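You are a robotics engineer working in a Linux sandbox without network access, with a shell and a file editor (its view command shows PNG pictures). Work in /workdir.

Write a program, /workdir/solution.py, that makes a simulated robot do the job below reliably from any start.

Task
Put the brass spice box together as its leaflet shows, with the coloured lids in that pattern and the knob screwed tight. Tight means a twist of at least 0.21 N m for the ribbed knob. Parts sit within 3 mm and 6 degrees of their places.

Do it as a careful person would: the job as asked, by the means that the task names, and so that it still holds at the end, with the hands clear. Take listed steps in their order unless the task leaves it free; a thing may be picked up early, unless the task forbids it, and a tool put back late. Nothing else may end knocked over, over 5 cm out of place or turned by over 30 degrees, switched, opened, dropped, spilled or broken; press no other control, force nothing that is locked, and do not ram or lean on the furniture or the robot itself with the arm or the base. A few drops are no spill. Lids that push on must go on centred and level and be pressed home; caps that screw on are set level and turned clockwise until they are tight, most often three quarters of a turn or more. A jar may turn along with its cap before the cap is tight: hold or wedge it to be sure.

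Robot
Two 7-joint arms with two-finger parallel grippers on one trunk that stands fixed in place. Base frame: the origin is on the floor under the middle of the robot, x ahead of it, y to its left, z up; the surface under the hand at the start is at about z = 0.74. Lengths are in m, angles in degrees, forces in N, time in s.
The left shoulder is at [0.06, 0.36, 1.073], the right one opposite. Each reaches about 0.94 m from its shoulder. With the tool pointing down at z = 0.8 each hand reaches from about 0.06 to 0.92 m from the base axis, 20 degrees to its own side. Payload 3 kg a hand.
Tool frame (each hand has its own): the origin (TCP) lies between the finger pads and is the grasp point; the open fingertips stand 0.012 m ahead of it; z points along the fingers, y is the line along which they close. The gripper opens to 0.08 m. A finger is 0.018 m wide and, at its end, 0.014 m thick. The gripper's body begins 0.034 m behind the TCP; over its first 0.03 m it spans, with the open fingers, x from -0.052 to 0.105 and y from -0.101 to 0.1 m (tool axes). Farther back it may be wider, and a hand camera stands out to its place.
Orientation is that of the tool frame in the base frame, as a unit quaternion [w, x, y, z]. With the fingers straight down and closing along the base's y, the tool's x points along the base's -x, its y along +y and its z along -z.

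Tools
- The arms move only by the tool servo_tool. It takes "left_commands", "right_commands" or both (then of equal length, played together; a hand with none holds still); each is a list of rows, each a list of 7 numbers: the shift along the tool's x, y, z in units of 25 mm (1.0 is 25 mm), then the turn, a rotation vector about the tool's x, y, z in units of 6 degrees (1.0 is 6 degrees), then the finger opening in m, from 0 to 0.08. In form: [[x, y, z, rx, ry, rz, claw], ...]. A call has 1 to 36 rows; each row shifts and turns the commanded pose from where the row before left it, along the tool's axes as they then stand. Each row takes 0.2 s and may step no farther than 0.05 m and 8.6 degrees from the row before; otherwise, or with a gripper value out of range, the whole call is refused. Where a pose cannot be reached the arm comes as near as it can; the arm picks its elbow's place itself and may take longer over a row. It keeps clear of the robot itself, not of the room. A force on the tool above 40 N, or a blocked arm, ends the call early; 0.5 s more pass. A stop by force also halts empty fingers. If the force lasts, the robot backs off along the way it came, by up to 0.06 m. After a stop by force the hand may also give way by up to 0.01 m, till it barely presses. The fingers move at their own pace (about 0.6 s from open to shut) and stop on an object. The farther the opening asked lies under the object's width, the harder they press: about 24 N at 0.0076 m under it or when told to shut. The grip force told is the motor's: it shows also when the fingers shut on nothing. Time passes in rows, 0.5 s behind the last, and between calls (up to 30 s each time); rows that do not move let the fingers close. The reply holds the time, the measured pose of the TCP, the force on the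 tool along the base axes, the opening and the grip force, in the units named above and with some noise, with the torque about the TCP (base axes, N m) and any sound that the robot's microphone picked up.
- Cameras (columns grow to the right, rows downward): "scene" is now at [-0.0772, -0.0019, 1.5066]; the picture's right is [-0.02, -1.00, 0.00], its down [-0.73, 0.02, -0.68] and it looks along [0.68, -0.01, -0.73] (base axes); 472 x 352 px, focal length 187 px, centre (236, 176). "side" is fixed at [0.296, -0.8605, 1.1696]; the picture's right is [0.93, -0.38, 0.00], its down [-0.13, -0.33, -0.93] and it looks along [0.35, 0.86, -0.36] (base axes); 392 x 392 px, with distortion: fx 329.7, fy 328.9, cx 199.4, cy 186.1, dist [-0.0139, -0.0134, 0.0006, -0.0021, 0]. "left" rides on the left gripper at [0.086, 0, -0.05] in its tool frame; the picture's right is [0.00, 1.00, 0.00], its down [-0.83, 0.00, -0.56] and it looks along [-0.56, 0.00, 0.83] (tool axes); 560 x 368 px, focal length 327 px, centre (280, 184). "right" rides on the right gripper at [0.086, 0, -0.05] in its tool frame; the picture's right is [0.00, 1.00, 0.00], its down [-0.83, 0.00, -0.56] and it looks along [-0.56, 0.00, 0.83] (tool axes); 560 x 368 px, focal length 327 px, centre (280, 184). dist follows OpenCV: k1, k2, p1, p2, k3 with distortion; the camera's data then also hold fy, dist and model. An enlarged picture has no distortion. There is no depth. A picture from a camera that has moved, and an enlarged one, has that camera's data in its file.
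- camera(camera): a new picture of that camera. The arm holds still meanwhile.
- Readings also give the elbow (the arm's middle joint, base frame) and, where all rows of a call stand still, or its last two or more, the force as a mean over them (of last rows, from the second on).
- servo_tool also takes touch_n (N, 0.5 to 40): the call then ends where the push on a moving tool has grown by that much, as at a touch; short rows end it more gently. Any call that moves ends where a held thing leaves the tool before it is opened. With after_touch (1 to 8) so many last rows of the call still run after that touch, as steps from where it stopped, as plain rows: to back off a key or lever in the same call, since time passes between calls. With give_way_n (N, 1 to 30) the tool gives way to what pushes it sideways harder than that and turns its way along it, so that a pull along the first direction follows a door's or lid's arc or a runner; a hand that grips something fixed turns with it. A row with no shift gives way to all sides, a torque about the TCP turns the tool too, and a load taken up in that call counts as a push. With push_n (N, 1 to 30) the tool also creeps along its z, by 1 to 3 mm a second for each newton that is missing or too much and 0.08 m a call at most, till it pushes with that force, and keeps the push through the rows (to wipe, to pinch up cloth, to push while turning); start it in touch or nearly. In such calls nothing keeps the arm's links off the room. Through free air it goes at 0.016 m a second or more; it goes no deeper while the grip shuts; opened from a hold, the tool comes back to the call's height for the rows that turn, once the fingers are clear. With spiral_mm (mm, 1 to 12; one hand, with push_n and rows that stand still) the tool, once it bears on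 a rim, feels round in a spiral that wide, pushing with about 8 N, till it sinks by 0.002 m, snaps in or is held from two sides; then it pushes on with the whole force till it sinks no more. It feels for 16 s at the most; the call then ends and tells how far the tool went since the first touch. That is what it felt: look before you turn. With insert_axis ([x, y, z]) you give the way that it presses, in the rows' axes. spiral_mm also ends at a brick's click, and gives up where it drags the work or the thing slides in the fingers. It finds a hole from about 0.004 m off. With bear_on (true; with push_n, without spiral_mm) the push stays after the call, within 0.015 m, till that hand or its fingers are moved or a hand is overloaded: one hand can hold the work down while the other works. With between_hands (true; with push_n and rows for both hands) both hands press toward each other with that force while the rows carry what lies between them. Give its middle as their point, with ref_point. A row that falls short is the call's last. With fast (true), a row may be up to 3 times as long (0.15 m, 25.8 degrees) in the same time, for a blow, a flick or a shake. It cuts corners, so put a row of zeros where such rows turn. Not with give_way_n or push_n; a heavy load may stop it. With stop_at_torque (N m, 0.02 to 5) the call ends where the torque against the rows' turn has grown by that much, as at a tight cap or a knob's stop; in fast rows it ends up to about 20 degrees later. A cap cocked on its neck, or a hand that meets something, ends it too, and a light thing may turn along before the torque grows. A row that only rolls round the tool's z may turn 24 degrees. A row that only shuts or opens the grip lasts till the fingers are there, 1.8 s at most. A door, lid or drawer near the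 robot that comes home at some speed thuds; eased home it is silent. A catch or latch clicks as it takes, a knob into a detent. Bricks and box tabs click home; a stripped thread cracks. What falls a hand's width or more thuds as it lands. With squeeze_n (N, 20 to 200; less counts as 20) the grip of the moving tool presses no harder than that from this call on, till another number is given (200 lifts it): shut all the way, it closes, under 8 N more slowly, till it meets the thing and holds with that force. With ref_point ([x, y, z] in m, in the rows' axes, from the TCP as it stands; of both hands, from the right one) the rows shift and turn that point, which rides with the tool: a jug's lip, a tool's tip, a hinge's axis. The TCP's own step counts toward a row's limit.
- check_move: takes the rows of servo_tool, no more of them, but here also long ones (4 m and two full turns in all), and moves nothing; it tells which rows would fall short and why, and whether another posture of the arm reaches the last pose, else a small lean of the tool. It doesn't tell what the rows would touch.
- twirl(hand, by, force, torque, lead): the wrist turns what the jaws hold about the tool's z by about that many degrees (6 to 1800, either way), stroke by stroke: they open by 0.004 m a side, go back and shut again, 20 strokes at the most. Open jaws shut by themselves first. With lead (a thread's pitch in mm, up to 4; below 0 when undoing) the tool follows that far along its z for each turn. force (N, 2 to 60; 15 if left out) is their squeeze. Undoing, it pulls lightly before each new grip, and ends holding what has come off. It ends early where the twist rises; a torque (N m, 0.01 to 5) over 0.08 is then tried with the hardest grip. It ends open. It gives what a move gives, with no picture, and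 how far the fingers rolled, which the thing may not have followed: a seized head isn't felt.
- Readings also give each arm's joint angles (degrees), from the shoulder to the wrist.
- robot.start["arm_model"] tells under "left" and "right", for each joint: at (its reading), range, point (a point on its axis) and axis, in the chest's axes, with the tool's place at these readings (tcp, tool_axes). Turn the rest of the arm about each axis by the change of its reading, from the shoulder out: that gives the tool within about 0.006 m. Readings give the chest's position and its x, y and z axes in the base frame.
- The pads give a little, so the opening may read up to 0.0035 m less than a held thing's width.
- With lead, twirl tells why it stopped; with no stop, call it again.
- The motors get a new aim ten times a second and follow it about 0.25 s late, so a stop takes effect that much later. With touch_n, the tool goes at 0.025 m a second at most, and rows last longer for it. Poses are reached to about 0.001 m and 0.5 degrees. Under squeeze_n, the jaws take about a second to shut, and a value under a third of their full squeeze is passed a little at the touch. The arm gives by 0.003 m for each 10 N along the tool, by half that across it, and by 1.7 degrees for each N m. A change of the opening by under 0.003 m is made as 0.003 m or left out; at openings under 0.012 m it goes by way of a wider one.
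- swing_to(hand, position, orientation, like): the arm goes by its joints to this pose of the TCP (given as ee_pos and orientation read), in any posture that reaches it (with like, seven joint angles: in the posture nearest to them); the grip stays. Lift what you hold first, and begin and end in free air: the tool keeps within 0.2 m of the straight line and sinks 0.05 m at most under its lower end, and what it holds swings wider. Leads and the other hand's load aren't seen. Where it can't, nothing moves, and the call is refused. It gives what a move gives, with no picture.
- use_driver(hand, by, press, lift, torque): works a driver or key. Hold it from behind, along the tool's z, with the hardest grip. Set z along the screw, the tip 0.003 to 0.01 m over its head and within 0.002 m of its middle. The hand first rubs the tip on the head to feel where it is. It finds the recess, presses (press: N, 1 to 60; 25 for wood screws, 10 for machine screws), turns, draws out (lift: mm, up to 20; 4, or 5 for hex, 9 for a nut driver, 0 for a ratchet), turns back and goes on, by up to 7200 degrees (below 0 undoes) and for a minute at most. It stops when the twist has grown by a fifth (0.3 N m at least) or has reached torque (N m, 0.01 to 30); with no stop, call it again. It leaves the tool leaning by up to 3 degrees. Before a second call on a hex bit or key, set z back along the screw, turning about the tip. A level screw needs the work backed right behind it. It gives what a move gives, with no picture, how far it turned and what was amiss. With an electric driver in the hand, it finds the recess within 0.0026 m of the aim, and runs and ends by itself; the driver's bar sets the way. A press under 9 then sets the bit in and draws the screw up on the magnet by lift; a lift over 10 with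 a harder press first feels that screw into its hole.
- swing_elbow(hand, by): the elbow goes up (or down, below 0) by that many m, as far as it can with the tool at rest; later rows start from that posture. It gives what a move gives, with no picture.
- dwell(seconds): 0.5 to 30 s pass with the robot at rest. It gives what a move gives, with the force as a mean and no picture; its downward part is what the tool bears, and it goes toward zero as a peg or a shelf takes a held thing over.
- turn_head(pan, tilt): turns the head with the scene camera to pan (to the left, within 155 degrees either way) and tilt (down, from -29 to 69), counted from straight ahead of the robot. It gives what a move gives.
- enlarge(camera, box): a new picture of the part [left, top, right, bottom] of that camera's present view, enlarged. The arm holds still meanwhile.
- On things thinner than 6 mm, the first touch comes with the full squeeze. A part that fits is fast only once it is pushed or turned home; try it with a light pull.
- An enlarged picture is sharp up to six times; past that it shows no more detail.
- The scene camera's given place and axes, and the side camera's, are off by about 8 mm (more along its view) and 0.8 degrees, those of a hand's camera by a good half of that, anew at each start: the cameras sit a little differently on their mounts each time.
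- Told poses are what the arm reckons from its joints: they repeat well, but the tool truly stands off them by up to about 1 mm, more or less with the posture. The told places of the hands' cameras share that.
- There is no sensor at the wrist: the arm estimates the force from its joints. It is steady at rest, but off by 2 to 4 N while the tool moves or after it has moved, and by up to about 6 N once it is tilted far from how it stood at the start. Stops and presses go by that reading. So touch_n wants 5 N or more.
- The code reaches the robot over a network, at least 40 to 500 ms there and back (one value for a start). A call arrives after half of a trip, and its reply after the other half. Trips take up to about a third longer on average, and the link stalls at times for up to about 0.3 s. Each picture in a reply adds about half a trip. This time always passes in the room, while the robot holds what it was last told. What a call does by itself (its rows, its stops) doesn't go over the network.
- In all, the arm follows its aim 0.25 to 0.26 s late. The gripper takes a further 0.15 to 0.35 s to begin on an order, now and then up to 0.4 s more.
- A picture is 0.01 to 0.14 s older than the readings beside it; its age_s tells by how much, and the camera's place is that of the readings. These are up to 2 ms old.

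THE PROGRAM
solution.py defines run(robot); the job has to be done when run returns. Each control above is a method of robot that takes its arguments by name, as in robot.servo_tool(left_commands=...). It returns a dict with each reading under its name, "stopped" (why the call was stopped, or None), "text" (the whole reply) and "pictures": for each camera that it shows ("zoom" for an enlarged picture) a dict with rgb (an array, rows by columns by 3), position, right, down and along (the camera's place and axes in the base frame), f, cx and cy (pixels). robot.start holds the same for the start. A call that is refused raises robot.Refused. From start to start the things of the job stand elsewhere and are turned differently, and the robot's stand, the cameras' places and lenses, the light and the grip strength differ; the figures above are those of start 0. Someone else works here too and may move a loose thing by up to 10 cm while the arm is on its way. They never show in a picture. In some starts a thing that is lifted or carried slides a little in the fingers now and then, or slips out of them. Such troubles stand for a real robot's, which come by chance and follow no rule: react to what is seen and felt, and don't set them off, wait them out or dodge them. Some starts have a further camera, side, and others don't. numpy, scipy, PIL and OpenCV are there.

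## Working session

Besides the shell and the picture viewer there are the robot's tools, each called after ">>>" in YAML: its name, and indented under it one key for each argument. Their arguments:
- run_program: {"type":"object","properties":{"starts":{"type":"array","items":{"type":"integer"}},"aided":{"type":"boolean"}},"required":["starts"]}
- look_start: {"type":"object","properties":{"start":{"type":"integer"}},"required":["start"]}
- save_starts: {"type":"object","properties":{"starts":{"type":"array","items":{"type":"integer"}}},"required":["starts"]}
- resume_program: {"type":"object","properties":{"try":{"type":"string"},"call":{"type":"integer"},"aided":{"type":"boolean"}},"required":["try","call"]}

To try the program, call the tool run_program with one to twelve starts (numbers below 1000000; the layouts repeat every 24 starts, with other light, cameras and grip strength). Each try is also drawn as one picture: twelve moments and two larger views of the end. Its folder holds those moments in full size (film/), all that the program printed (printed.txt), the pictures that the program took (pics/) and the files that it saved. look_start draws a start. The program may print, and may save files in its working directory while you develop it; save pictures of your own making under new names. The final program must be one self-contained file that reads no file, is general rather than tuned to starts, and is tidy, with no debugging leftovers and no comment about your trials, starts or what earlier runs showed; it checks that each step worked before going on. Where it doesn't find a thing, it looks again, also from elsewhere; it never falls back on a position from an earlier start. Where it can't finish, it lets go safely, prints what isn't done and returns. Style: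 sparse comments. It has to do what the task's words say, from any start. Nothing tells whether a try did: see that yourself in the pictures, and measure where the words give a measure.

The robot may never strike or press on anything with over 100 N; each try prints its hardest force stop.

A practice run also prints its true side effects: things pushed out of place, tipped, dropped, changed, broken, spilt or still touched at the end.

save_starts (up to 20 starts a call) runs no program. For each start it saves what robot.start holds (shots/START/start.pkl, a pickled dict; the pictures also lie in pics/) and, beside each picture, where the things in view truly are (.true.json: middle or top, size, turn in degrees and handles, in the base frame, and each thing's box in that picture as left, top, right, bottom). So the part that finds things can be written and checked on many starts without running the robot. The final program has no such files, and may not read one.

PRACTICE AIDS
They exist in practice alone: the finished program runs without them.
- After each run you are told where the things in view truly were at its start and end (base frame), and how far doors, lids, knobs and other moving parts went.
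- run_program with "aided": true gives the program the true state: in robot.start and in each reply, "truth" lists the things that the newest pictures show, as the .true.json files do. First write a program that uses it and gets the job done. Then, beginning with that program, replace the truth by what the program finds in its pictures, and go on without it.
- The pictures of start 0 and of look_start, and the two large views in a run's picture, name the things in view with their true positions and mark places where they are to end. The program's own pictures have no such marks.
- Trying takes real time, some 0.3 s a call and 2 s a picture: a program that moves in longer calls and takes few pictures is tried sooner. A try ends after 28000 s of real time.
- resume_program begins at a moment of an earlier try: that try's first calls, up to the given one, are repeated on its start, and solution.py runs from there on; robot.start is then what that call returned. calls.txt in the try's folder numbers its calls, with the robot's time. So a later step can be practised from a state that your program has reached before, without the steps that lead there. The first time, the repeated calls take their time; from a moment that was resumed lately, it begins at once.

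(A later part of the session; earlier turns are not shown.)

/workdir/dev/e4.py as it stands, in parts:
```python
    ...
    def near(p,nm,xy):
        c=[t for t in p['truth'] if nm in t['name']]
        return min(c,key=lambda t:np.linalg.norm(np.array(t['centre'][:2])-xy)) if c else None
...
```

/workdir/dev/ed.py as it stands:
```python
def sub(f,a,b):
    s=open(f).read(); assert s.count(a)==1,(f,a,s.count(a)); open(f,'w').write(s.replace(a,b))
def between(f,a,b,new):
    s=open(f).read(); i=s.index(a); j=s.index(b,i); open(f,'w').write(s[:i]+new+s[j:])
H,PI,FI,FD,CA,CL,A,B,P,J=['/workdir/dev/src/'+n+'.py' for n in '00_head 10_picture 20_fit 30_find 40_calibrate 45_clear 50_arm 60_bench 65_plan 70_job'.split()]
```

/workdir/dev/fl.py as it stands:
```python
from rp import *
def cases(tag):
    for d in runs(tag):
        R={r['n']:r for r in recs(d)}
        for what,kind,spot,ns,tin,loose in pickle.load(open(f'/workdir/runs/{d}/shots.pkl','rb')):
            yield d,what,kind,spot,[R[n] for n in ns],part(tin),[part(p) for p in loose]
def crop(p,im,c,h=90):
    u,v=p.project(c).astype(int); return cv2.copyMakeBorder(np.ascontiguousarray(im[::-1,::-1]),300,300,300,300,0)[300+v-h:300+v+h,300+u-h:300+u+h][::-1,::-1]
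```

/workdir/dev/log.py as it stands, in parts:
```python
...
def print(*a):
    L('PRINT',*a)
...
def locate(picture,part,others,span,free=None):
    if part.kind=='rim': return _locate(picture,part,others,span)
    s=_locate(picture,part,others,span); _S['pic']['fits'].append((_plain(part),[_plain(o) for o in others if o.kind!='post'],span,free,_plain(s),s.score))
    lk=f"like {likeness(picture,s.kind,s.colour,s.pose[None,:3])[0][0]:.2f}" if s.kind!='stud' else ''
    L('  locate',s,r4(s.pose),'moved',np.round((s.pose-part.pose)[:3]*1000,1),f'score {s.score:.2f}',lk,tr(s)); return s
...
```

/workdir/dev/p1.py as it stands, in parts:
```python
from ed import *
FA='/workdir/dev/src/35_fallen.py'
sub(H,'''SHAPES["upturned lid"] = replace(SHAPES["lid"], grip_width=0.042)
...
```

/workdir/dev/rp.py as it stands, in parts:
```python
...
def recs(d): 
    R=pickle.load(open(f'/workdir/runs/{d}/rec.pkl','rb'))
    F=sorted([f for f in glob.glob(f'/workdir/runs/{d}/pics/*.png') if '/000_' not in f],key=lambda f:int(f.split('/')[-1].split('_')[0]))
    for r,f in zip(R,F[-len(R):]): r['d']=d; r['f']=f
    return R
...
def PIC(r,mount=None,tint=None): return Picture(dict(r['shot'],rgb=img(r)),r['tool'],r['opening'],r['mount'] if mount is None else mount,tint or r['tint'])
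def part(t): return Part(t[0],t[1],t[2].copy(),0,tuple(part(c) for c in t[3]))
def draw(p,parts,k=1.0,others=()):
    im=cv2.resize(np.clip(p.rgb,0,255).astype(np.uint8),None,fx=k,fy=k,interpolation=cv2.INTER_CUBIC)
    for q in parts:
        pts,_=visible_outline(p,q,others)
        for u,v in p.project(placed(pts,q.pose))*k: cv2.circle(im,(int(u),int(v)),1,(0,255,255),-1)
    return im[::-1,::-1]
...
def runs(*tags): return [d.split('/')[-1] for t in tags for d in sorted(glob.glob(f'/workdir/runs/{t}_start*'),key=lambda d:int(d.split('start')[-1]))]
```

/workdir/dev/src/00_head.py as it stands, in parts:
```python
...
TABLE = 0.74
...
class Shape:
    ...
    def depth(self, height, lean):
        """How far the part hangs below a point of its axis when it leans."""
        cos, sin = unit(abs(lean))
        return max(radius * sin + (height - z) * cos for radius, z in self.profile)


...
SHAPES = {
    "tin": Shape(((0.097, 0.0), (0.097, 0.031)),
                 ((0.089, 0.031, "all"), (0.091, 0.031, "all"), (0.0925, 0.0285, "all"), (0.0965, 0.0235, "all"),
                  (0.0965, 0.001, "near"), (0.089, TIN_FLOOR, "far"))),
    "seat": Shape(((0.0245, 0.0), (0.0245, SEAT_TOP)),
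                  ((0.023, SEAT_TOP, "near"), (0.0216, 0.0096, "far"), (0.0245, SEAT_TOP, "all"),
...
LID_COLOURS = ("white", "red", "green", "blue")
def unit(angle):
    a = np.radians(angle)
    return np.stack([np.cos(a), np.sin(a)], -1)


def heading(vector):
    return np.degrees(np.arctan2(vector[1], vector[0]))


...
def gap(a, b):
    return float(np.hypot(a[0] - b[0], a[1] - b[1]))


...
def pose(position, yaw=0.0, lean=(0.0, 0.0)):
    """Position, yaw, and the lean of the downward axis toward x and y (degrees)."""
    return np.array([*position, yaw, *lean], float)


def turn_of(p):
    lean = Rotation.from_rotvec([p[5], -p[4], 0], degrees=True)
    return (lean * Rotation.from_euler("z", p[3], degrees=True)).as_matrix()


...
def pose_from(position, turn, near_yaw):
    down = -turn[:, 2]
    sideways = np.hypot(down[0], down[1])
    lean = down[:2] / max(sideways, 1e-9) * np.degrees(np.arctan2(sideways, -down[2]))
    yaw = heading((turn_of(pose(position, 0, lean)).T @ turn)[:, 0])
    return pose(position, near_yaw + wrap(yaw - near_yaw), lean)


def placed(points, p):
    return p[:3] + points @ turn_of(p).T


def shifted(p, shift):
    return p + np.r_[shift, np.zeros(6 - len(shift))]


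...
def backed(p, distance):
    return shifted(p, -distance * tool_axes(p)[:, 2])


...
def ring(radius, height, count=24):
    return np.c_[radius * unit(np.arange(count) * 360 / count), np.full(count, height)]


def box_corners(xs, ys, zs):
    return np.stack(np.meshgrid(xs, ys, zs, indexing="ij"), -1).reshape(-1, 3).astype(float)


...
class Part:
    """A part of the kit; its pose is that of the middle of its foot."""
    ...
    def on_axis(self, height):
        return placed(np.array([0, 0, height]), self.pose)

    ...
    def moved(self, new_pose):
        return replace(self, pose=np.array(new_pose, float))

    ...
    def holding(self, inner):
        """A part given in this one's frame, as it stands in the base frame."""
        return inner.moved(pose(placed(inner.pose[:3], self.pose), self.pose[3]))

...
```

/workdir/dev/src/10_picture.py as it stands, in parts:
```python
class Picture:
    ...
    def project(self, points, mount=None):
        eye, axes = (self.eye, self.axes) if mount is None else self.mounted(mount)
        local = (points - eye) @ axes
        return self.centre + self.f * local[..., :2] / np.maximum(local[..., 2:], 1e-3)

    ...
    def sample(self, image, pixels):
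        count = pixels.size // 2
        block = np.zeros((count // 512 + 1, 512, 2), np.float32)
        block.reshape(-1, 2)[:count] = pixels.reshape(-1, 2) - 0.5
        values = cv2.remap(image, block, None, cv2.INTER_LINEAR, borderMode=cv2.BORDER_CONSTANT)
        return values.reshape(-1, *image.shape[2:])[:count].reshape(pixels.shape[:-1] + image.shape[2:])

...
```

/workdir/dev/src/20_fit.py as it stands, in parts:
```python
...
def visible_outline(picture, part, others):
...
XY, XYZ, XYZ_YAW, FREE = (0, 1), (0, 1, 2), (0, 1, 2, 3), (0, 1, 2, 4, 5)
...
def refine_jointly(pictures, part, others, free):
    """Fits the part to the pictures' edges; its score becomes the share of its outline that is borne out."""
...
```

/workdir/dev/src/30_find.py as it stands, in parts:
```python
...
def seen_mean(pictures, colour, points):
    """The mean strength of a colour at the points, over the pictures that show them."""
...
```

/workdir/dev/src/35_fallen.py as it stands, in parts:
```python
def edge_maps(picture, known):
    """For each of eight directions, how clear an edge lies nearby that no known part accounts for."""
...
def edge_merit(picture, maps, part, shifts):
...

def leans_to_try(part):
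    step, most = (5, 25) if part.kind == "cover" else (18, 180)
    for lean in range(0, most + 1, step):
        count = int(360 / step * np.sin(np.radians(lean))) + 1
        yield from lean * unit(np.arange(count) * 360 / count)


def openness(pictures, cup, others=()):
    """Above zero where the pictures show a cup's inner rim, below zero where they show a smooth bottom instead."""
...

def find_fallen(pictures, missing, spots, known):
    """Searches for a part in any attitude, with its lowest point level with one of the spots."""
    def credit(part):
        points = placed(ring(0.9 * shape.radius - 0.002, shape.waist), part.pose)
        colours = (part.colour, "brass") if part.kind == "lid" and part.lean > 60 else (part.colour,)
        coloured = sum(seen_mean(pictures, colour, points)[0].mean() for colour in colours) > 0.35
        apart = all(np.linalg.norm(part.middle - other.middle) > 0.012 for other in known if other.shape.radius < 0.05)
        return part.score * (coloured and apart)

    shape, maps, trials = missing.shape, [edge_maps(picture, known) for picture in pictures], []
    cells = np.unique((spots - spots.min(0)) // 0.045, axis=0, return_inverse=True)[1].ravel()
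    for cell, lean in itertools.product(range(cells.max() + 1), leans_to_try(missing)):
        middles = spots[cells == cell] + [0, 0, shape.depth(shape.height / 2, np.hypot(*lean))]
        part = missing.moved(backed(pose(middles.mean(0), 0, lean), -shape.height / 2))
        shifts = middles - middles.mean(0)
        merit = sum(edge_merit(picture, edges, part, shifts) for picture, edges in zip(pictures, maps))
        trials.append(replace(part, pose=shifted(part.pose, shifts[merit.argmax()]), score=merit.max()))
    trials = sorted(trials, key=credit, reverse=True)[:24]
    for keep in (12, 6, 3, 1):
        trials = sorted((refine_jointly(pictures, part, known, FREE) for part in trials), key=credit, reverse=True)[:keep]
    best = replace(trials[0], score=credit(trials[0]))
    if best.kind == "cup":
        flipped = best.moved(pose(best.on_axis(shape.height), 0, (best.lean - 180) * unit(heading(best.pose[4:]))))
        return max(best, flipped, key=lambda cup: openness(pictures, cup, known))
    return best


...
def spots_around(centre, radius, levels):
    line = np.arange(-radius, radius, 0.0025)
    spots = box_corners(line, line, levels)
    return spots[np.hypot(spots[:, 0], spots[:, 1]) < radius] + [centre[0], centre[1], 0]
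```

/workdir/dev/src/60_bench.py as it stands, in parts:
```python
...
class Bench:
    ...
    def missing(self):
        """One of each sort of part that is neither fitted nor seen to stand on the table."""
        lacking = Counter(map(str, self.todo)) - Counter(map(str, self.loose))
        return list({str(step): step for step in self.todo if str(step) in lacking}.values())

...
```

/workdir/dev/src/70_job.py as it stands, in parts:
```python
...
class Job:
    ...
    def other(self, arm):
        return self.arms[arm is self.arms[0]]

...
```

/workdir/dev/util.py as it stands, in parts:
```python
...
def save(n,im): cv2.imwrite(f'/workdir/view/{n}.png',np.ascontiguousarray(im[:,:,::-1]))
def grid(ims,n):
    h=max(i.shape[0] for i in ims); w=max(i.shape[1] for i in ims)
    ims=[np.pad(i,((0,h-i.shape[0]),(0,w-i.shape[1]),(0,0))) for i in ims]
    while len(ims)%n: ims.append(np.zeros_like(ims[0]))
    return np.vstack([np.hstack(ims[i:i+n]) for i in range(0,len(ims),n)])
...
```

>>> run_program:
  starts: [1,3,7,12]
  aided: true

```text
start 1: the program ran to its end; ended at 827 s after 580 calls; force stops 0; side effects: none; picture: runs/022_start1/film.png
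truly, at the start (base frame, m): round spice tin middle [0.465, -0.033, 0.755], turned 3.0 degrees; spice cup middle [0.547, -0.19, 0.757], turned 11.0 degrees; spice cup middle [0.633, -0.175, 0.757], turned 171.0 degrees; spice cup middle [0.713, -0.38, 0.757], turned -117.0 degrees; spice cup middle [0.68, -0.239, 0.757], turned -89.0 degrees; spice cup middle [0.383, -0.194, 0.757], turned 161.0 degrees; spice cup middle [0.357, -0.299, 0.757], turned 8.0 degrees; spice cup middle [0.862, -0.303, 0.757], turned 6.0 degrees; white cup lid middle [0.744, -0.185, 0.75], turned 78.0 degrees; red cup lid middle [0.534, -0.315, 0.75], turned 133.0 degrees; green cup lid middle [0.754, -0.257, 0.75], turned 125.0 degrees; blue cup lid middle [0.75, -0.08, 0.75], turned 10.0 degrees; red cup lid middle [0.816, -0.407, 0.75], turned 69.0 degrees; green cup lid middle [0.614, -0.357, 0.75], turned 42.0 degrees; blue cup lid middle [0.67, -0.04, 0.75], turned 13.0 degrees; glazed cover middle [0.595, 0.197, 0.773], turned -86.0 degrees
truly, at the end (base frame, m): round spice tin middle [0.465, -0.033, 0.755], turned 3.0 degrees; spice cup middle [0.495, -0.081, 0.761], turned 64.0 degrees; spice cup middle [0.46, 0.118, 0.757], turned 116.0 degrees; spice cup middle [0.713, -0.38, 0.757], turned -117.0 degrees; spice cup middle [0.68, -0.239, 0.757], turned -89.0 degrees; spice cup middle [0.465, -0.034, 0.761], turned 25.0 degrees; spice cup middle [0.44, -0.083, 0.761], turned 48.0 degrees; spice cup middle [0.862, -0.303, 0.757], turned 6.0 degrees; white cup lid middle [0.744, -0.185, 0.75], turned 78.0 degrees; red cup lid middle [0.534, -0.315, 0.75], turned 133.0 degrees; green cup lid middle [0.754, -0.257, 0.75], turned 125.0 degrees; blue cup lid middle [0.75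, -0.08, 0.75], turned 10.0 degrees; red cup lid middle [0.816, -0.407, 0.75], turned 69.0 degrees; green cup lid middle [0.614, -0.357, 0.75], turned 42.0 degrees; blue cup lid middle [0.584, -0.045, 0.75], turned -137.0 degrees; glazed cover middle [0.595, 0.197, 0.773], turned -86.0 degrees

start 3: the program ran to its end; ended at 589 s after 413 calls; force stops 0; side effects: none; picture: runs/022_start3/film.png
truly, at the start (base frame, m): round spice tin middle [0.569, 0.053, 0.755], turned -97.0 degrees; spice cup middle [0.402, -0.315, 0.757], turned 99.0 degrees; spice cup middle [0.739, -0.079, 0.757], turned -46.0 degrees; spice cup middle [0.531, -0.213, 0.757], turned -103.0 degrees; spice cup middle [0.439, -0.131, 0.757], turned -123.0 degrees; spice cup middle [0.699, -0.243, 0.757], turned -167.0 degrees; spice cup middle [0.349, -0.214, 0.757], turned -110.0 degrees; spice cup middle [0.849, -0.229, 0.757], turned 49.0 degrees; white cup lid middle [0.684, -0.176, 0.75], turned 7.0 degrees; red cup lid middle [0.612, -0.135, 0.75], turned 115.0 degrees; green cup lid middle [0.75, -0.153, 0.75], turned -170.0 degrees; blue cup lid middle [0.742, 0.014, 0.75], turned -98.0 degrees; red cup lid middle [0.873, -0.319, 0.75], turned -157.0 degrees; green cup lid middle [0.798, -0.307, 0.75], turned -9.0 degrees; blue cup lid middle [0.561, -0.282, 0.75], turned 76.0 degrees; glazed cover middle [0.577, 0.291, 0.773], turned -85.0 degrees
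truly, at the end (base frame, m): round spice tin middle [0.569, 0.053, 0.755], turned -97.0 degrees; spice cup middle [0.562, -0.002, 0.761], turned 142.0 degrees; spice cup middle [0.511, 0.037, 0.769], turned 51.0 degrees; spice cup middle [0.614, 0.02, 0.761], turned -1.0 degrees; spice cup middle [0.579, 0.109, 0.768], turned -8.0 degrees; spice cup middle [0.699, -0.243, 0.757], turned -167.0 degrees; spice cup middle [0.568, 0.053, 0.761], turned -83.0 degrees; spice cup middle [0.849, -0.229, 0.757], turned 49.0 degrees; white cup lid middle [0.684, -0.19, 0.75], turned 10.0 degrees; red cup lid middle [0.612, -0.135, 0.75], turned 115.0 degrees; green cup lid middle [0.75, -0.153, 0.75], turned -170.0 degrees; blue cup lid middle [0.786, 0.008, 0.75], turned 156.0 degrees; red cup lid middle [0.873, -0.319, 0.75], turned -157.0 degrees; green cup lid middle [0.798, -0.307, 0.75], turned -9.0 degrees; blue cup lid middle [0.561, -0.282, 0.75], turned 76.0 degrees; glazed cover middle [0.577, 0.291, 0.773], turned -85.0 degrees

start 7: the program ran to its end; ended at 1073 s after 704 calls; force stops 0; side effects: none; picture: runs/022_start7/film.png
truly, at the start (base frame, m): round spice tin middle [0.607, 0.0, 0.755], turned -90.0 degrees; spice cup middle [0.596, -0.155, 0.757], turned -42.0 degrees; spice cup middle [0.564, -0.27, 0.757], turned 176.0 degrees; spice cup middle [0.641, -0.373, 0.757], turned -6.0 degrees; spice cup middle [0.912, -0.291, 0.757], turned 102.0 degrees; spice cup middle [0.821, -0.36, 0.757], turned -72.0 degrees; spice cup middle [0.448, 0.012, 0.757], turned 21.0 degrees; spice cup middle [0.75, 0.092, 0.757], turned -48.0 degrees; white cup lid middle [0.744, -0.085, 0.75], turned 92.0 degrees; red cup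 lid middle [0.435, -0.208, 0.75], turned 178.0 degrees; green cup lid middle [0.842, -0.263, 0.75], turned -23.0 degrees; blue cup lid middle [0.744, 0.01, 0.75], turned -10.0 degrees; red cup lid middle [0.75, -0.301, 0.75], turned 102.0 degrees; green cup lid middle [0.642, -0.234, 0.75], turned 153.0 degrees; blue cup lid middle [0.767, -0.213, 0.75], turned 75.0 degrees; glazed cover middle [0.549, 0.23, 0.773], turned -84.0 degrees
truly, at the end (base frame, m): round spice tin middle [0.607, 0.0, 0.755], turned -90.0 degrees; spice cup middle [0.607, 0.001, 0.761], turned -16.0 degrees; spice cup middle [0.655, -0.027, 0.761], turned 125.0 degrees; spice cup middle [0.641, -0.373, 0.757], turned -6.0 degrees; spice cup middle [0.912, -0.291, 0.757], turned 102.0 degrees; spice cup middle [0.821, -0.36, 0.757], turned -72.0 degrees; spice cup middle [0.607, -0.055, 0.761], turned -64.0 degrees; spice cup middle [0.553, 0.029, 0.769], turned -17.0 degrees; white cup lid middle [0.744, -0.085, 0.75], turned 92.0 degrees; red cup lid middle [0.371, -0.167, 0.75], turned 177.0 degrees; green cup lid middle [0.842, -0.263, 0.75], turned -23.0 degrees; blue cup lid middle [0.663, -0.136, 0.75], turned -98.0 degrees; red cup lid middle [0.75, -0.301, 0.75], turned 102.0 degrees; green cup lid middle [0.642, -0.234, 0.75], turned 153.0 degrees; blue cup lid middle [0.767, -0.213, 0.75], turned 75.0 degrees; glazed cover middle [0.549, 0.23, 0.773], turned -84.0 degrees

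start 12: the program ran to its end; ended at 643 s after 474 calls; force stops 39, the hardest at 50 N; side effects: none; picture: runs/022_start12/film.png
truly, at the start (base frame, m): round spice tin middle [0.607, 0.0, 0.755], turned -90.0 degrees; spice cup middle [0.763, -0.164, 0.757], turned 52.0 degrees; spice cup middle [0.328, -0.149, 0.757], turned 168.0 degrees; spice cup middle [0.511, -0.21, 0.757], turned -125.0 degrees; spice cup middle [0.408, -0.379, 0.757], turned 72.0 degrees; spice cup middle [0.643, -0.242, 0.757], turned -52.0 degrees; spice cup middle [0.642, -0.326, 0.757], turned 76.0 degrees; spice cup middle [0.44, -0.11, 0.757], turned -171.0 degrees; white cup lid middle [0.758, -0.04, 0.75], turned 144.0 degrees; red cup lid middle [0.425, -0.006, 0.75], turned 14.0 degrees; green cup lid middle [0.712, -0.26, 0.75], turned -2.0 degrees; blue cup lid middle [0.77, 0.045, 0.75], turned -168.0 degrees; red cup lid middle [0.735, -0.342, 0.75], turned 56.0 degrees; green cup lid middle [0.838, -0.352, 0.75], turned 79.0 degrees; blue cup lid middle [0.674, -0.161, 0.75], turned 177.0 degrees; glazed cover middle [0.603, 0.239, 0.773], turned -88.0 degrees
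truly, at the end (base frame, m): round spice tin middle [0.607, 0.0, 0.755], turned -90.0 degrees; spice cup middle [0.763, -0.164, 0.757], turned 52.0 degrees; spice cup middle [0.328, -0.149, 0.757], turned 168.0 degrees; spice cup middle [0.511, -0.21, 0.757], turned -125.0 degrees; spice cup middle [0.408, -0.379, 0.757], turned 72.0 degrees; spice cup middle [0.643, -0.242, 0.757], turned -52.0 degrees; spice cup middle [0.642, -0.326, 0.757], turned 76.0 degrees; spice cup middle [0.399, -0.037, 0.757], turned 76.0 degrees; white cup lid middle [0.6, -0.159, 0.75], turned 144.0 degrees; red cup lid middle [0.426, -0.005, 0.75], turned 14.0 degrees; green cup lid middle [0.712, -0.26, 0.75], turned -2.0 degrees; blue cup lid middle [0.77, 0.045, 0.75], turned -168.0 degrees; red cup lid middle [0.735, -0.342, 0.75], turned 56.0 degrees; green cup lid middle [0.838, -0.352, 0.75], turned 79.0 degrees; blue cup lid middle [0.674, -0.161, 0.75], turned 177.0 degrees; glazed cover middle [0.603, 0.239, 0.773], turned -88.0 degrees
```

```bash
cd /workdir/runs; cat > ../dev/ev.sh <<'E'
#!/bin/bash
for d in "$@"; do echo "== $d"; grep -h "PRINT\|FALLEN\|RIGHT\|RETRIEVED\|Error\|END\|MISSING Counter({" /workdir/runs/$d/log.txt | sed -e 's/SURVEY.*MISSING Counter/MISS/; s/PRINT Looking again, as //; s/ [0-9]*s\]/]/; s/FALLEN/F/; s/-> (\([^ ]*\) \([^ ]*\) \([^ ]*\) [^)]*)/-> \1 \2 \3/' | cut -c1-${W:-150} | awk '{k=$0; sub(/^\[[0-9]*\] /,"",k); if(k==p){n++} else {if(n)print "   x" n; n=0; print}; p=k}' | head -${N:-40}; done
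E
chmod +x ../dev/ev.sh; ../dev/ev.sh 022_start1 022_start3 022_start7; N=16 ../dev/ev.sh 022_start12
```

```text
== 022_start1
[69] TOSSED cup table.
[112] TOSSED lid table.
[161] TOSSED knob table.
[202] TOSSED cup table.
[322] TOSSED cup tin.
[346] MISS({'cup': 1})
[355] F cup n3 at [0.414 0.451 0.743] -> 0.4313 0.4510 0.7627 lean 98 score 0.14 cpu 4 T[glazed cover 0 [-158.  238.  -13.]]
[366] F cup n3 at [ 0.466 -0.033  0.762] -> 0.4420 -0.0795 0.7787 lean 0 score 0.81 cpu 15 T[spice cup 0 [-0. -0.  1.]]
[369] RIGHT right w0.042 (0.4419 -0.0794 0.7957 82.3 0.0 0.0) resid 0
[383] RETRIEVED cup True
[447] TOSSED cup tin.
[471] MISS({'cup': 1})
[480] F cup n3 at [0.37  0.494 0.743] -> 0.3605 0.4875 0.7670 lean 100 score 0.10 cpu 4 T[glazed cover 0 [-250.  284.   -9.]]
[525] F cup n3 at [0.467 0.574 0.743] -> 0.4513 0.5775 0.7724 lean 105 score 0.20 cpu 6 T[glazed cover 0 [-128.  376.   -5.]]
[536] F cup n3 at [ 0.465 -0.034  0.762] -> 0.4883 0.0087 0.7519 lean 14 score 0.51 cpu 23 T[spice cup 24 [-0. -1.  1.]]
[539] RIGHT right w0.042 (0.4897 0.0126 0.7724 68.7 0.0 0.0) resid 0
[554] RETRIEVED cup True
[580] PRINT Not done: fitting cup, cup, cup, cup, white lid, red lid, green lid, blue lid, red lid, green lid, blue lid, cover, orange washer, knob; t
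[580] END todo ['cup', 'cup', 'cup', 'cup', 'white lid', 'red lid', 'green lid', 'blue lid', 'red lid', 'green lid', 'blue lid', 'cover', 'orange wash
== 022_start3
[56] the cup is not where it was seen.
[99] TOSSED lid table.
[141] TOSSED knob table.
[183] TOSSED cup table.
[275] TOSSED cup tin.
   x1
[361] MISS({'cup': 2})
[370] F cup n3 at [0.472 0.554 0.743] -> 0.4928 0.5471 0.7833 lean 125 score 0.21 cpu 5 T[glazed cover 0 [-98. 253.   1.]]
[381] F cup n3 at [ 0.514 -0.571  0.743] -> 0.5121 -0.5798 0.7744 lean 109 score 0.20 cpu 5 T[blue cup lid 0 [ -33. -298.   19.]]
[392] F cup n3 at [0.487 0.501 0.743] -> 0.4850 0.4719 0.7704 lean 111 score 0.20 cpu 4 T[glazed cover 0 [-100.  194.   -9.]]
[401] F cup n3 at [0.568 0.053 0.762] -> 0.5677 0.0799 0.7817 lean 109 score 0.38 cpu 15 T[spice cup 74 [ -6. -14.   8.]]
[410] F cup n3 at [0.574 0.29  0.783] -> 0.5844 0.3512 0.8024 lean 64 score 0.41 cpu 12 T[glazed cover 0 [ 7. 75. 37.]]
[410] RETRIEVED cup False
[413] PRINT Not done: fitting cup, cup, cup, cup, white lid, red lid, green lid, blue lid, red lid, green lid, blue lid, cover, orange washer, knob; t
[413] END todo ['cup', 'cup', 'cup', 'cup', 'white lid', 'red lid', 'green lid', 'blue lid', 'red lid', 'green lid', 'blue lid', 'cover', 'orange wash
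== 022_start7
[66] TOSSED cup table.
[105] the left arm fell short: stopped in row 22 (left hand): the arm was blocked (forearm on something outside); the commanded pose is now the measur
[152] TOSSED knob table.
[192] TOSSED cup table.
[220] the cup is not where it was seen.
   x1
[272] MISS({'cup': 1})
[281] F cup n3 at [0.381 0.092 0.743] -> 0.3803 0.0974 0.7733 lean 180 score 0.67 cpu 5 T[spice cup 180 [ 0.  0. -1.]]
[284] RIGHT left w0.042 (0.3802 0.0975 0.7571 -59.3 14.3 -24.1) resid 102
[296] RETRIEVED cup True
[360] the cup is not where it was seen.
   x1
[413] MISS({'cup': 1})
[422] F cup n3 at [0.446 0.064 0.743] -> 0.4279 0.0511 0.7610 lean 90 score 0.68 cpu 5 T[spice cup 90 [ 1.  0. -0.]]
[425] RIGHT left w0.042 (0.4407 0.0622 0.7611 42.0 -23.8 -21.4) resid 30
[439] RETRIEVED cup True
[505] TOSSED cup tin.
[529] MISS({'cup': 1})
[538] F cup n3 at [0.37  0.554 0.743] -> 0.3579 0.5685 0.7673 lean 101 score 0.29 cpu 6 T[glazed cover 0 [-202.  326.   -9.]]
[547] F cup n3 at [0.328 0.572 0.743] -> 0.3218 0.5714 0.7714 lean 106 score 0.29 cpu 6 T[glazed cover 0 [-244.  342.   -6.]]
[556] F cup n3 at [0.305 0.528 0.743] -> 0.2873 0.5177 0.7621 lean 91 score 0.33 cpu 6 T[glazed cover 0 [-245.  285.  -11.]]
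[565] F cup n3 at [0.607 0.001 0.762] -> 0.5960 0.0046 0.7779 lean 0 score 0.87 cpu 22 T[spice cup 0 [-0.  1. -0.]]
[568] RIGHT left w0.042 (0.5960 0.0046 0.7949 -29.5 0.0 -0.0) resid 0
[580] RETRIEVED cup True
[646] TOSSED cup tin.
[670] MISS({'cup': 1})
[679] F cup n3 at [0.471 0.434 0.743] -> 0.4591 0.4145 0.7708 lean 108 score 0.28 cpu 4 T[glazed cover 0 [-95. 200.  -7.]]
[690] F cup n3 at [ 0.607 -0.     0.762] -> 0.5547 0.0268 0.7781 lean 178 score 0.47 cpu 13 T[spice cup 70 [ 2. -2. -8.]]
[701] F cup n3 at [0.55  0.23  0.783] -> 0.5137 0.1559 0.8160 lean 128 score 0.23 cpu 10 T[glazed cover 0 [-22. -74.  33.]]
[701] RETRIEVED cup False
[704] PRINT Not done: fitting cup, cup, cup, cup, white lid, red lid, green lid, blue lid, red lid, green lid, blue lid, cover, orange washer, knob; t
[704] END todo ['cup', 'cup', 'cup', 'cup', 'white lid', 'red lid', 'green lid', 'blue lid', 'red lid', 'green lid', 'blue lid', 'cover', 'orange wash
== 022_start12
[71] TOSSED cup table.
[95] MISS({'orange washer': 1})
[104] F orange washer n3 at [0.85  0.311 0.743] -> 0.8529 0.3137 0.7405 lean 0 score 0.91 cpu 2 T[glazed cover 0 [250.  75. -29.]]
[107] RIGHT left w0.0332 (0.8529 0.3137 0.7562 -41.3 10.5 -9.2) resid 0
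[121] RETRIEVED orange washer True
[162] the right hand finds no clear way.
[213] TOSSED knob table.
[237] MISS({'orange washer': 1})
[246] F orange washer n3 at [0.7   0.339 0.743] -> 0.7006 0.3398 0.7403 lean 0 score 0.86 cpu 4 T[glazed cover 0 [ 98. 101. -29.]]
[249] RIGHT left w0.0332 (0.7007 0.3398 0.7543 8.2 0.0 0.0) resid 0
[260] the left arm fell short: stopped in row 3 (left hand): the force on the tool passed its limit at 40 N (the readings are from after the stop); th
   x2
[275] the left arm fell short: None.
[280] the left arm fell short: stopped in row 3 (left hand): the force on the tool passed its limit at 40 N (the readings are from after the stop); th
   x8
[325] the left arm fell short: None.
```

```bash
cd /workdir/runs; grep -A22 "^\[249 " 022_start12/log.txt | cut -c1-190 | head -24; grep -B3 "^\[105 " 022_start7/log.txt | cut -c1-200|head -5; cat 022_start12/calls.txt | sed -n 250,262p | cut -c1-200
```

```text
[249 404s] RIGHT left w0.0332 (0.7007 0.3398 0.7543 8.2 0.0 0.0) resid 0
[250 404s]   locate orange washer (0.7009 0.3398 0.7396 0.0 -0.3 -0.0) moved [ 0.3  0.1 -0.7] score 0.91 like 0.92 
[254 412s]     l {'touch_n': 7} (0.7010 0.3399 0.7537 7.9 -0.2 -0.5) F [1.3, -0.1, 0.8] tz 0.06 op 0.0481 | None
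[256 415s] SETDOWN
[260 419s]     l {} (0.6409 0.3806 0.7840 28.0 0.1 -0.1) F [1.0, -0.6, 0.4] tz -0.12 op 0.0319 | stopped in row 3 (left hand): the force on the tool passed its limit at 40 N (the readings
[260 419s] PRINT Looking again, as the left arm fell short: stopped in row 3 (left hand): the force on the tool passed its limit at 40 N (the readings are from after the stop); the commanded
[261 421s] SETDOWN
[265 424s]     l {} (0.6403 0.3793 0.7837 28.0 -0.5 0.0) F [0.0, -0.7, 2.0] tz -0.03 op 0.0319 | stopped in row 3 (left hand): the force on the tool passed its limit at 40 N (the readings
[265 424s] PRINT Looking again, as the left arm fell short: stopped in row 3 (left hand): the force on the tool passed its limit at 40 N (the readings are from after the stop); the commanded
[266 426s] SETDOWN
[270 429s]     l {} (0.6402 0.3799 0.7841 28.1 -0.0 -0.0) F [-0.4, -1.2, 1.8] tz -0.01 op 0.0319 | stopped in row 3 (left hand): the force on the tool passed its limit at 40 N (the readings
[270 429s] PRINT Looking again, as the left arm fell short: stopped in row 3 (left hand): the force on the tool passed its limit at 40 N (the readings are from after the stop); the commanded
[271 431s] SETDOWN
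[275 435s] PRINT Looking again, as the left arm fell short: None.
[276 436s] SETDOWN
[280 440s]     l {} (0.6403 0.3799 0.7840 28.1 -0.0 -0.0) F [0.3, -0.7, 0.4] tz 0.01 op 0.0319 | stopped in row 3 (left hand): the force on the tool passed its limit at 40 N (the readings
[280 440s] PRINT Looking again, as the left arm fell short: stopped in row 3 (left hand): the force on the tool passed its limit at 40 N (the readings are from after the stop); the commanded
[281 441s] SETDOWN
[285 445s]     l {} (0.6403 0.3797 0.7837 28.1 0.1 0.0) F [1.3, -0.1, 1.4] tz -0.01 op 0.0319 | stopped in row 3 (left hand): the force on the tool passed its limit at 40 N (the readings
[285 445s] PRINT Looking again, as the left arm fell short: stopped in row 3 (left hand): the force on the tool passed its limit at 40 N (the readings are from after the stop); the commanded
[286 446s] SETDOWN
[290 450s]     l {} (0.6411 0.3798 0.7834 28.1 -0.3 0.2) F [0.2, -0.5, 1.8] tz 0.05 op 0.0319 | stopped in row 3 (left hand): the force on the tool passed its limit at 40 N (the readings
[290 450s] PRINT Looking again, as the left arm fell short: stopped in row 3 (left hand): the force on the tool passed its limit at 40 N (the readings are from after the stop); the commanded
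[100 151s]     l {'touch_n': 7} (0.7465 0.0053 0.7619 -56.5 -0.1 -0.1) F [0.4, -1.3, 3.6] tz 0.12 op 0.028 | None
[102 153s]   locate blue lid (0.7480 0.0061 0.7368 0.0 0.0 0.0) moved [ 1.5 -0.2  0.4] score 0.62 like 0.78 T[err 4.0 -3.9 dz -3.2 tilt 0]
[102 153s]   held blue lid d [ 4.2 -0.1 -2. ] [-2.9  5. ] score 0.78 T[err 1.5 -0.4 dz -1.3 tilt 0]
[105 163s]     l {} (0.6901 -0.1140 0.8194 -144.8 70.9 48.7) F [3.0, -4.2, -1.1] tz 0.51 op 0.0117 | stopped in row 22 (left hand): the arm was blocked (forearm on something outside); the com
[105 163s] PRINT Looking again, as the left arm fell short: stopped in row 22 (left hand): the arm was blocked (forearm on something outside); the commanded pose is now the measured one.
250 404.4 s camera
251 406.2 s servo_tool
252 407.5 s servo_tool
253 408.8 s servo_tool
254 411.7 s servo_tool
255 413.4 s servo_tool
256 415.0 s servo_tool
257 415.4 s check_move
258 417.1 s servo_tool
259 417.5 s camera
260 419.1 s servo_tool
261 420.6 s servo_tool
262 421.0 s check_move
```

View /workdir/runs/022_start12/film.png

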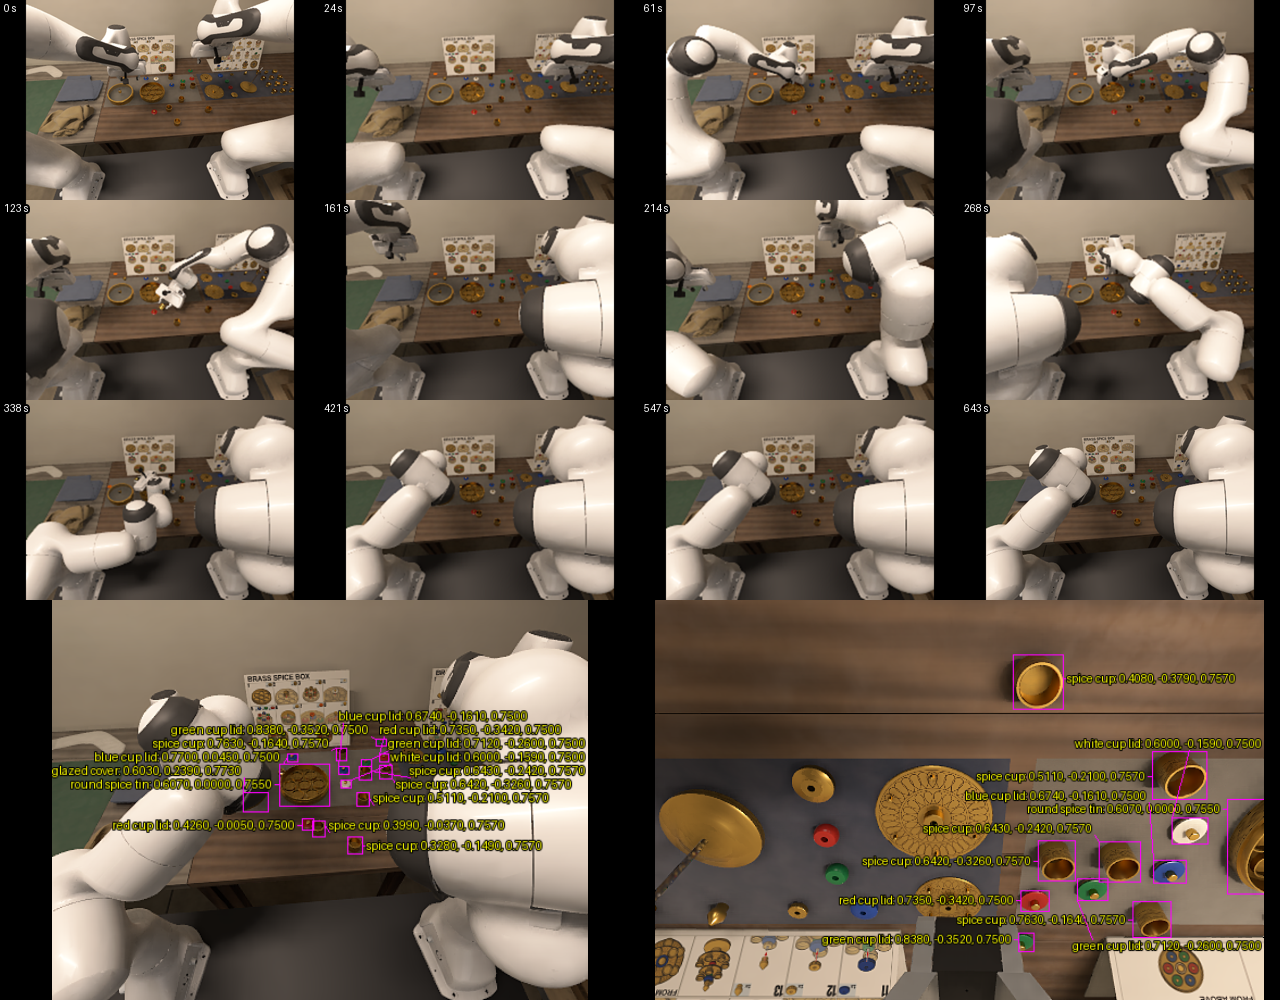

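```bash
cd /workdir/dev; cat > t_f2.py <<'E'
from rp import *
from fl import crop
def fcases(*tags):
    for d in runs(*tags):
        R=recs(d)
        for i,r in enumerate(R):
            if 'fallen' in r:
                m,n,c,ext,known,q,s=r['fallen']; yield d,R[i-n+1:i+1],part(m),c,ext,[part(k) for k in known],part(q),s
if __name__=='__main__':
  ims=[]
  for d,rs,m,c,ext,known,q,s in fcases('022'):
    if ext[2]<0.02 or s>0.6: continue
    for r in rs:
        p=PIC(r); ims.append(crop(p,draw(p,[q],1,known),c,170))
  save('x',grid(ims,3))
E
python t_f2.py
```

```text
(no output)
```

View /workdir/view/x.png

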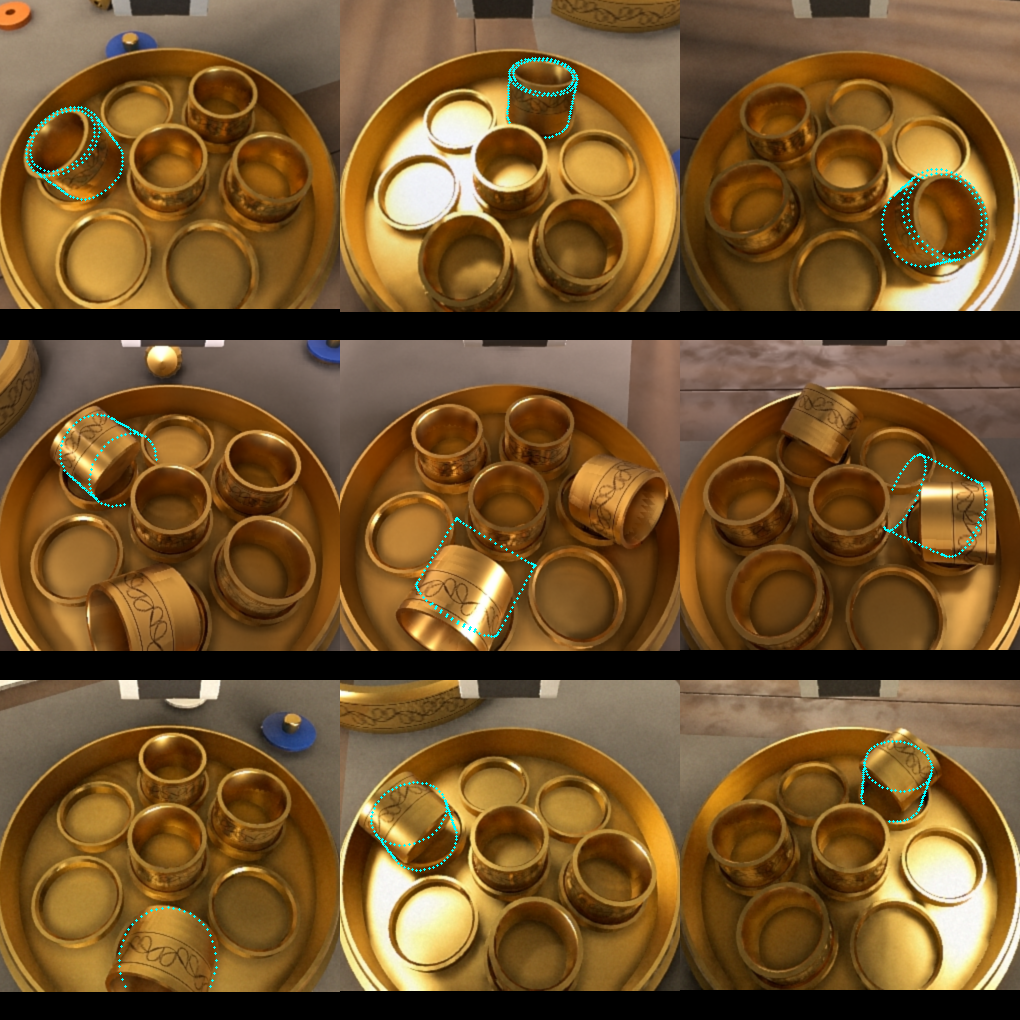

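```bash
cd /workdir/dev; python - <<'E'
from ed import *
FA='/workdir/dev/src/35_fallen.py'
between(FA,'def find_fallen','    best = replace(trials[0]','''def around_middle(part, middle, lean):
    return part.moved(backed(pose(middle, 0, lean), -part.shape.height / 2))


def rocked(part, step):
    """The part as it is, and leaning by a step to each of six sides."""
    turns = [turn_of(part.pose) @ turn_of(pose((0, 0, 0), 0, step * side)) for side in unit(np.arange(6) * 60)]
    return [part] + [around_middle(part, part.middle, pose_from(part.middle, turn, 0)[4:]) for turn in turns]


def find_fallen(pictures, missing, spots, known):
    """Searches for a part in any attitude, with its lowest point level with one of the spots."""
    def best_shift(part, shifts):
        merit = sum(edge_merit(picture, edges, part, shifts) for picture, edges in zip(pictures, maps))
        return replace(part, pose=shifted(part.pose, shifts[merit.argmax()]), score=merit.max())

    def credit(part):
        points = placed(ring(0.9 * shape.radius - 0.002, shape.waist), part.pose)
        colours = (part.colour, "brass") if part.kind == "lid" and part.lean > 60 else (part.colour,)
        coloured = sum(seen_mean(pictures, colour, points)[0].mean() for colour in colours) > 0.35
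        apart = all(np.linalg.norm(part.middle - other.middle) > 0.012 for other in known if other.shape.radius < 0.05)
        return part.score * (coloured and apart)

    shape, maps, trials = missing.shape, [edge_maps(picture, known) for picture in pictures], []
    step, most = (5, 25) if missing.kind == "cover" else (18, 180)
    cells = np.unique((spots - spots.min(0)) // 0.037, axis=0, return_inverse=True)[1].ravel()
    for cell, lean in itertools.product(range(cells.max() + 1), leans_up_to(most, step)):
        middles = spots[cells == cell] + [0, 0, shape.depth(shape.height / 2, np.hypot(*lean))]
        trials.append(best_shift(around_middle(missing, middles.mean(0), lean), middles - middles.mean(0)))
    for keep, fineness in ((90, 0.55), (40, 0.35), (24, 0.2)):
        shifts = fineness * box_corners(*[np.linspace(-0.012, 0.012, 7)] * 3)
        trials = [max((best_shift(near, shifts) for near in rocked(part, fineness * step)), key=lambda near: near.score)
                  for part in sorted(trials, key=credit, reverse=True)[:keep]]
    for keep in (12, 6, 3, 1):
        trials = sorted((refine_jointly(pictures, part, known, FREE) for part in trials), key=credit, reverse=True)[:keep]
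''')
between(FA,'def leans_to_try','    for lean in range','''def leans_up_to(most, step):
''')
E
cat > t_f3.py <<'E'
from t_f2 import *
from fl import cases
def allc():
    for d,rs,m,c,ext,known,q,s in fcases('022'):
        yield d,rs,m,c,ext[2]>0.02,known,max(ext[0],0.05)/2
    for d,what,kind,spot,rs,tin,loose in cases('021'):
        if what=='tin' and len(rs)==3: yield d,rs,Part(kind,'brass',pose(spot)),np.r_[tin.xy,0.76],True,[replace(tin,contents=())]+[tin.holding(c) for c in tin.contents]+loose,0.09
ims=[]
for i,(d,rs,m,c,tin,known,rad) in enumerate(allc()):
    if not tin or i%2!=int(sys.argv[1]): continue
    ps=[PIC(r) for r in rs]; t=time.time()
    if m.kind=='lid':
        for p in ps: p.colours['x']=np.max([p.colours[k] for k in LID_COLOURS],0)
        m.colour='x'
    q=find_fallen(ps,m,spots_around(c,0.09,TABLE+np.arange(0.004,0.046,0.003)),known)
    T=min(rs[-1]['truth'],key=lambda t:np.linalg.norm(q.middle-t['centre']))
    print(d,m.kind,f"s{q.score:.2f} lean {q.lean:.0f} {time.time()-t:.0f}s",T['name'],T['tilt'],np.round((q.middle-T['centre'])*1000),flush=True)
E
export OMP_NUM_THREADS=1; python t_f3.py 0 & python t_f3.py 1; wait
```

```text
022_start1 cup s0.85 lean 0 26s spice cup 0 [-0. -0. -0.]
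022_start1 cup s0.88 lean 23 26s spice cup 24 [0. 0. 1.]
022_start3 cup s0.82 lean 105 29s spice cup 74 [-0. -0.  0.]
022_start7 cup s0.87 lean 0 29s spice cup 0 [-0.  1. -0.]
021_start5 cup s0.76 lean 0 28s spice cup 0 [-0. -1. -1.]
022_start7 cup s0.64 lean 69 29s spice cup 70 [-0. -0.  1.]
021_start5 lid s0.68 lean 0 29s red cup lid 0 [-1. -1. -1.]
021_start2 cup s0.56 lean 71 29s spice cup 108 [-0.  0. -0.]
021_start12 lid s0.72 lean 29 30s red cup lid 29 [ 1. -1. -0.]
021_start5 lid s0.66 lean 0 31s red cup lid 0 [-0. -1. -1.]
021_start21 lid s0.80 lean 47 31s blue cup lid 47 [0. 0. 0.]
021_start12 lid s0.68 lean 28 31s red cup lid 29 [ 1. -1. -1.]
021_start21 cup s0.93 lean 25 29s spice cup 25 [ 1. -0. -0.]
021_start21 lid s0.87 lean 0 31s white cup lid 0 [ 0. -0.  0.]
```

```bash
cd /workdir/dev; cat > t_x.py <<'E'
from t_f2 import *
from fl import cases
def flipped(b): return b.moved(pose(b.on_axis(0.034), 0, (b.lean - 180) * unit(heading(b.pose[4:]))))
SHAPES['band']=replace(SHAPES['cup'],edges=tuple((0.021,z,'near') for z in np.arange(0.019,0.0291,0.001)),walls=())
def eng(ps,q,others):
    v=[]
    for p in ps:
        pts,tg=visible_outline(p,replace(q,kind='band'),others)
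        if not len(pts): continue
        eye=(p.eye-q.pose[:3])@turn_of(q.pose); s=eye-pts; fac=((pts*[1,1,0]/0.021)*s).sum(1)/np.linalg.norm(s,axis=1)
        L=np.log(p.rgb.sum(2)+30); bh=cv2.morphologyEx(L,cv2.MORPH_BLACKHAT,np.ones((5,5)))
        v+=list(p.sample(bh,p.project(placed(pts[fac>0.35],q.pose))))
    return (np.mean(v)*100 if v else 0),len(v)
def rep(ps,q,o): return '%.1f(%d) %.1f(%d)'%(*eng(ps,q,o),*eng(ps,flipped(q),o))+' open %.1f %.1f'%(openness(ps,q,o),openness(ps,flipped(q),o))
C=[(rs,known) for d,rs,m,c,ext,known,q,s in fcases('022') if m.kind=='cup' and (s>0.6 or ext[2]>0.02)]+[(rs,[replace(tin,contents=())]+[tin.holding(c) for c in tin.contents]) for d,what,kind,spot,rs,tin,loose in cases('021') if kind=='cup' and len(rs)==3]
for rs,known in C:
  ps=[PIC(r) for r in rs]
  for t in [t for t in rs[1]['truth'] if t['name']=='spice cup' and t['tilt']>3 and gap(t['centre'],rs[1]['tool'])<0.11]:
    q=find_fallen(ps,Part('cup','brass',pose((0,0,0))),spots_around(t['centre'],0.012,TABLE+np.arange(0,0.02,0.003)),known)
    if abs(q.lean-t['tilt'])>abs(180-q.lean-t['tilt']): q=flipped(q)
    print(t['tilt'],round(q.lean),round(q.score,2),rep(ps,q,known))
    if t['tilt']==180:
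        for p in ps:
            q=locate(p,Part('cup','brass',pose([*t['centre'][:2],TABLE])),(),0.005); print('   upright fit',round(q.score,2),rep([p],q,()))
V=[]
for d in runs('019','020'):
    for r in recs(d)[:60]:
        for f in r['fits']:
            if f[0][0]=='cup' and f[5]>0.6 and f[3]!='held' and f[4][2][2]<0.75 and r['opening']>0.05:
                p=PIC(r); q=part(f[4]); o=[part(x) for x in f[1]]
                V.append([*eng([p],q,o),eng([p],flipped(q),o)[0]])
V=np.array(V); V=V[V[:,1]>20]; print(len(V)); print(np.percentile(np.c_[V,V[:,0]/V[:,2]],[0,2,10,50,100],axis=0).round(2))
E
python t_x.py
```

```text
24 23 0.87 7.0(483) 2.7(441) open 6.4 -0.0
64 64 0.79 9.1(518) 1.6(552) open 5.4 1.7
74 75 0.82 8.0(570) 1.4(572) open 0.4 1.3
180 180 0.69 5.6(100) 1.9(190) open 0.0 -10.2
   upright fit 0.52 1.4(70) 3.8(46) open -3.1 0.0
   upright fit 0.54 1.7(40) 0.0(0) open -2.4 0.0
   upright fit 0.51 2.6(74) 5.6(50) open -3.3 0.0
90 90 0.68 7.4(550) 1.1(552) open 3.1 -0.9
70 69 0.66 8.5(573) 2.4(561) open 0.1 0.1
180 180 0.68 4.7(109) 1.1(140) open 0.0 -12.1
   upright fit 0.5 0.0(0) 0.0(0) open -4.0 0.0
   upright fit 0.44 0.8(26) 0.0(0) open -4.0 0.0
   upright fit 0.62 1.6(117) 4.9(110) open -3.2 0.0
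108 109 0.56 5.0(363) 0.6(448) open -0.2 -0.1
180 180 0.78 6.6(196) 2.0(223) open 0.0 -11.4
   upright fit 0.56 0.0(0) 0.0(0) open -4.4 0.0
   upright fit 0.54 2.8(88) 5.3(66) open -3.6 0.0
   upright fit 0.61 2.0(134) 7.0(132) open -2.3 0.0
25 25 0.93 9.1(341) 2.3(308) open 9.9 0.0
216
[[  3.32  85.     0.33   1.57]
 [  4.08  93.6    0.44   2.53]
 [  5.38 101.     0.68   3.32]
 [  7.56 121.     1.22   6.13]
 [ 13.78 154.     4.7   20.25]]
```

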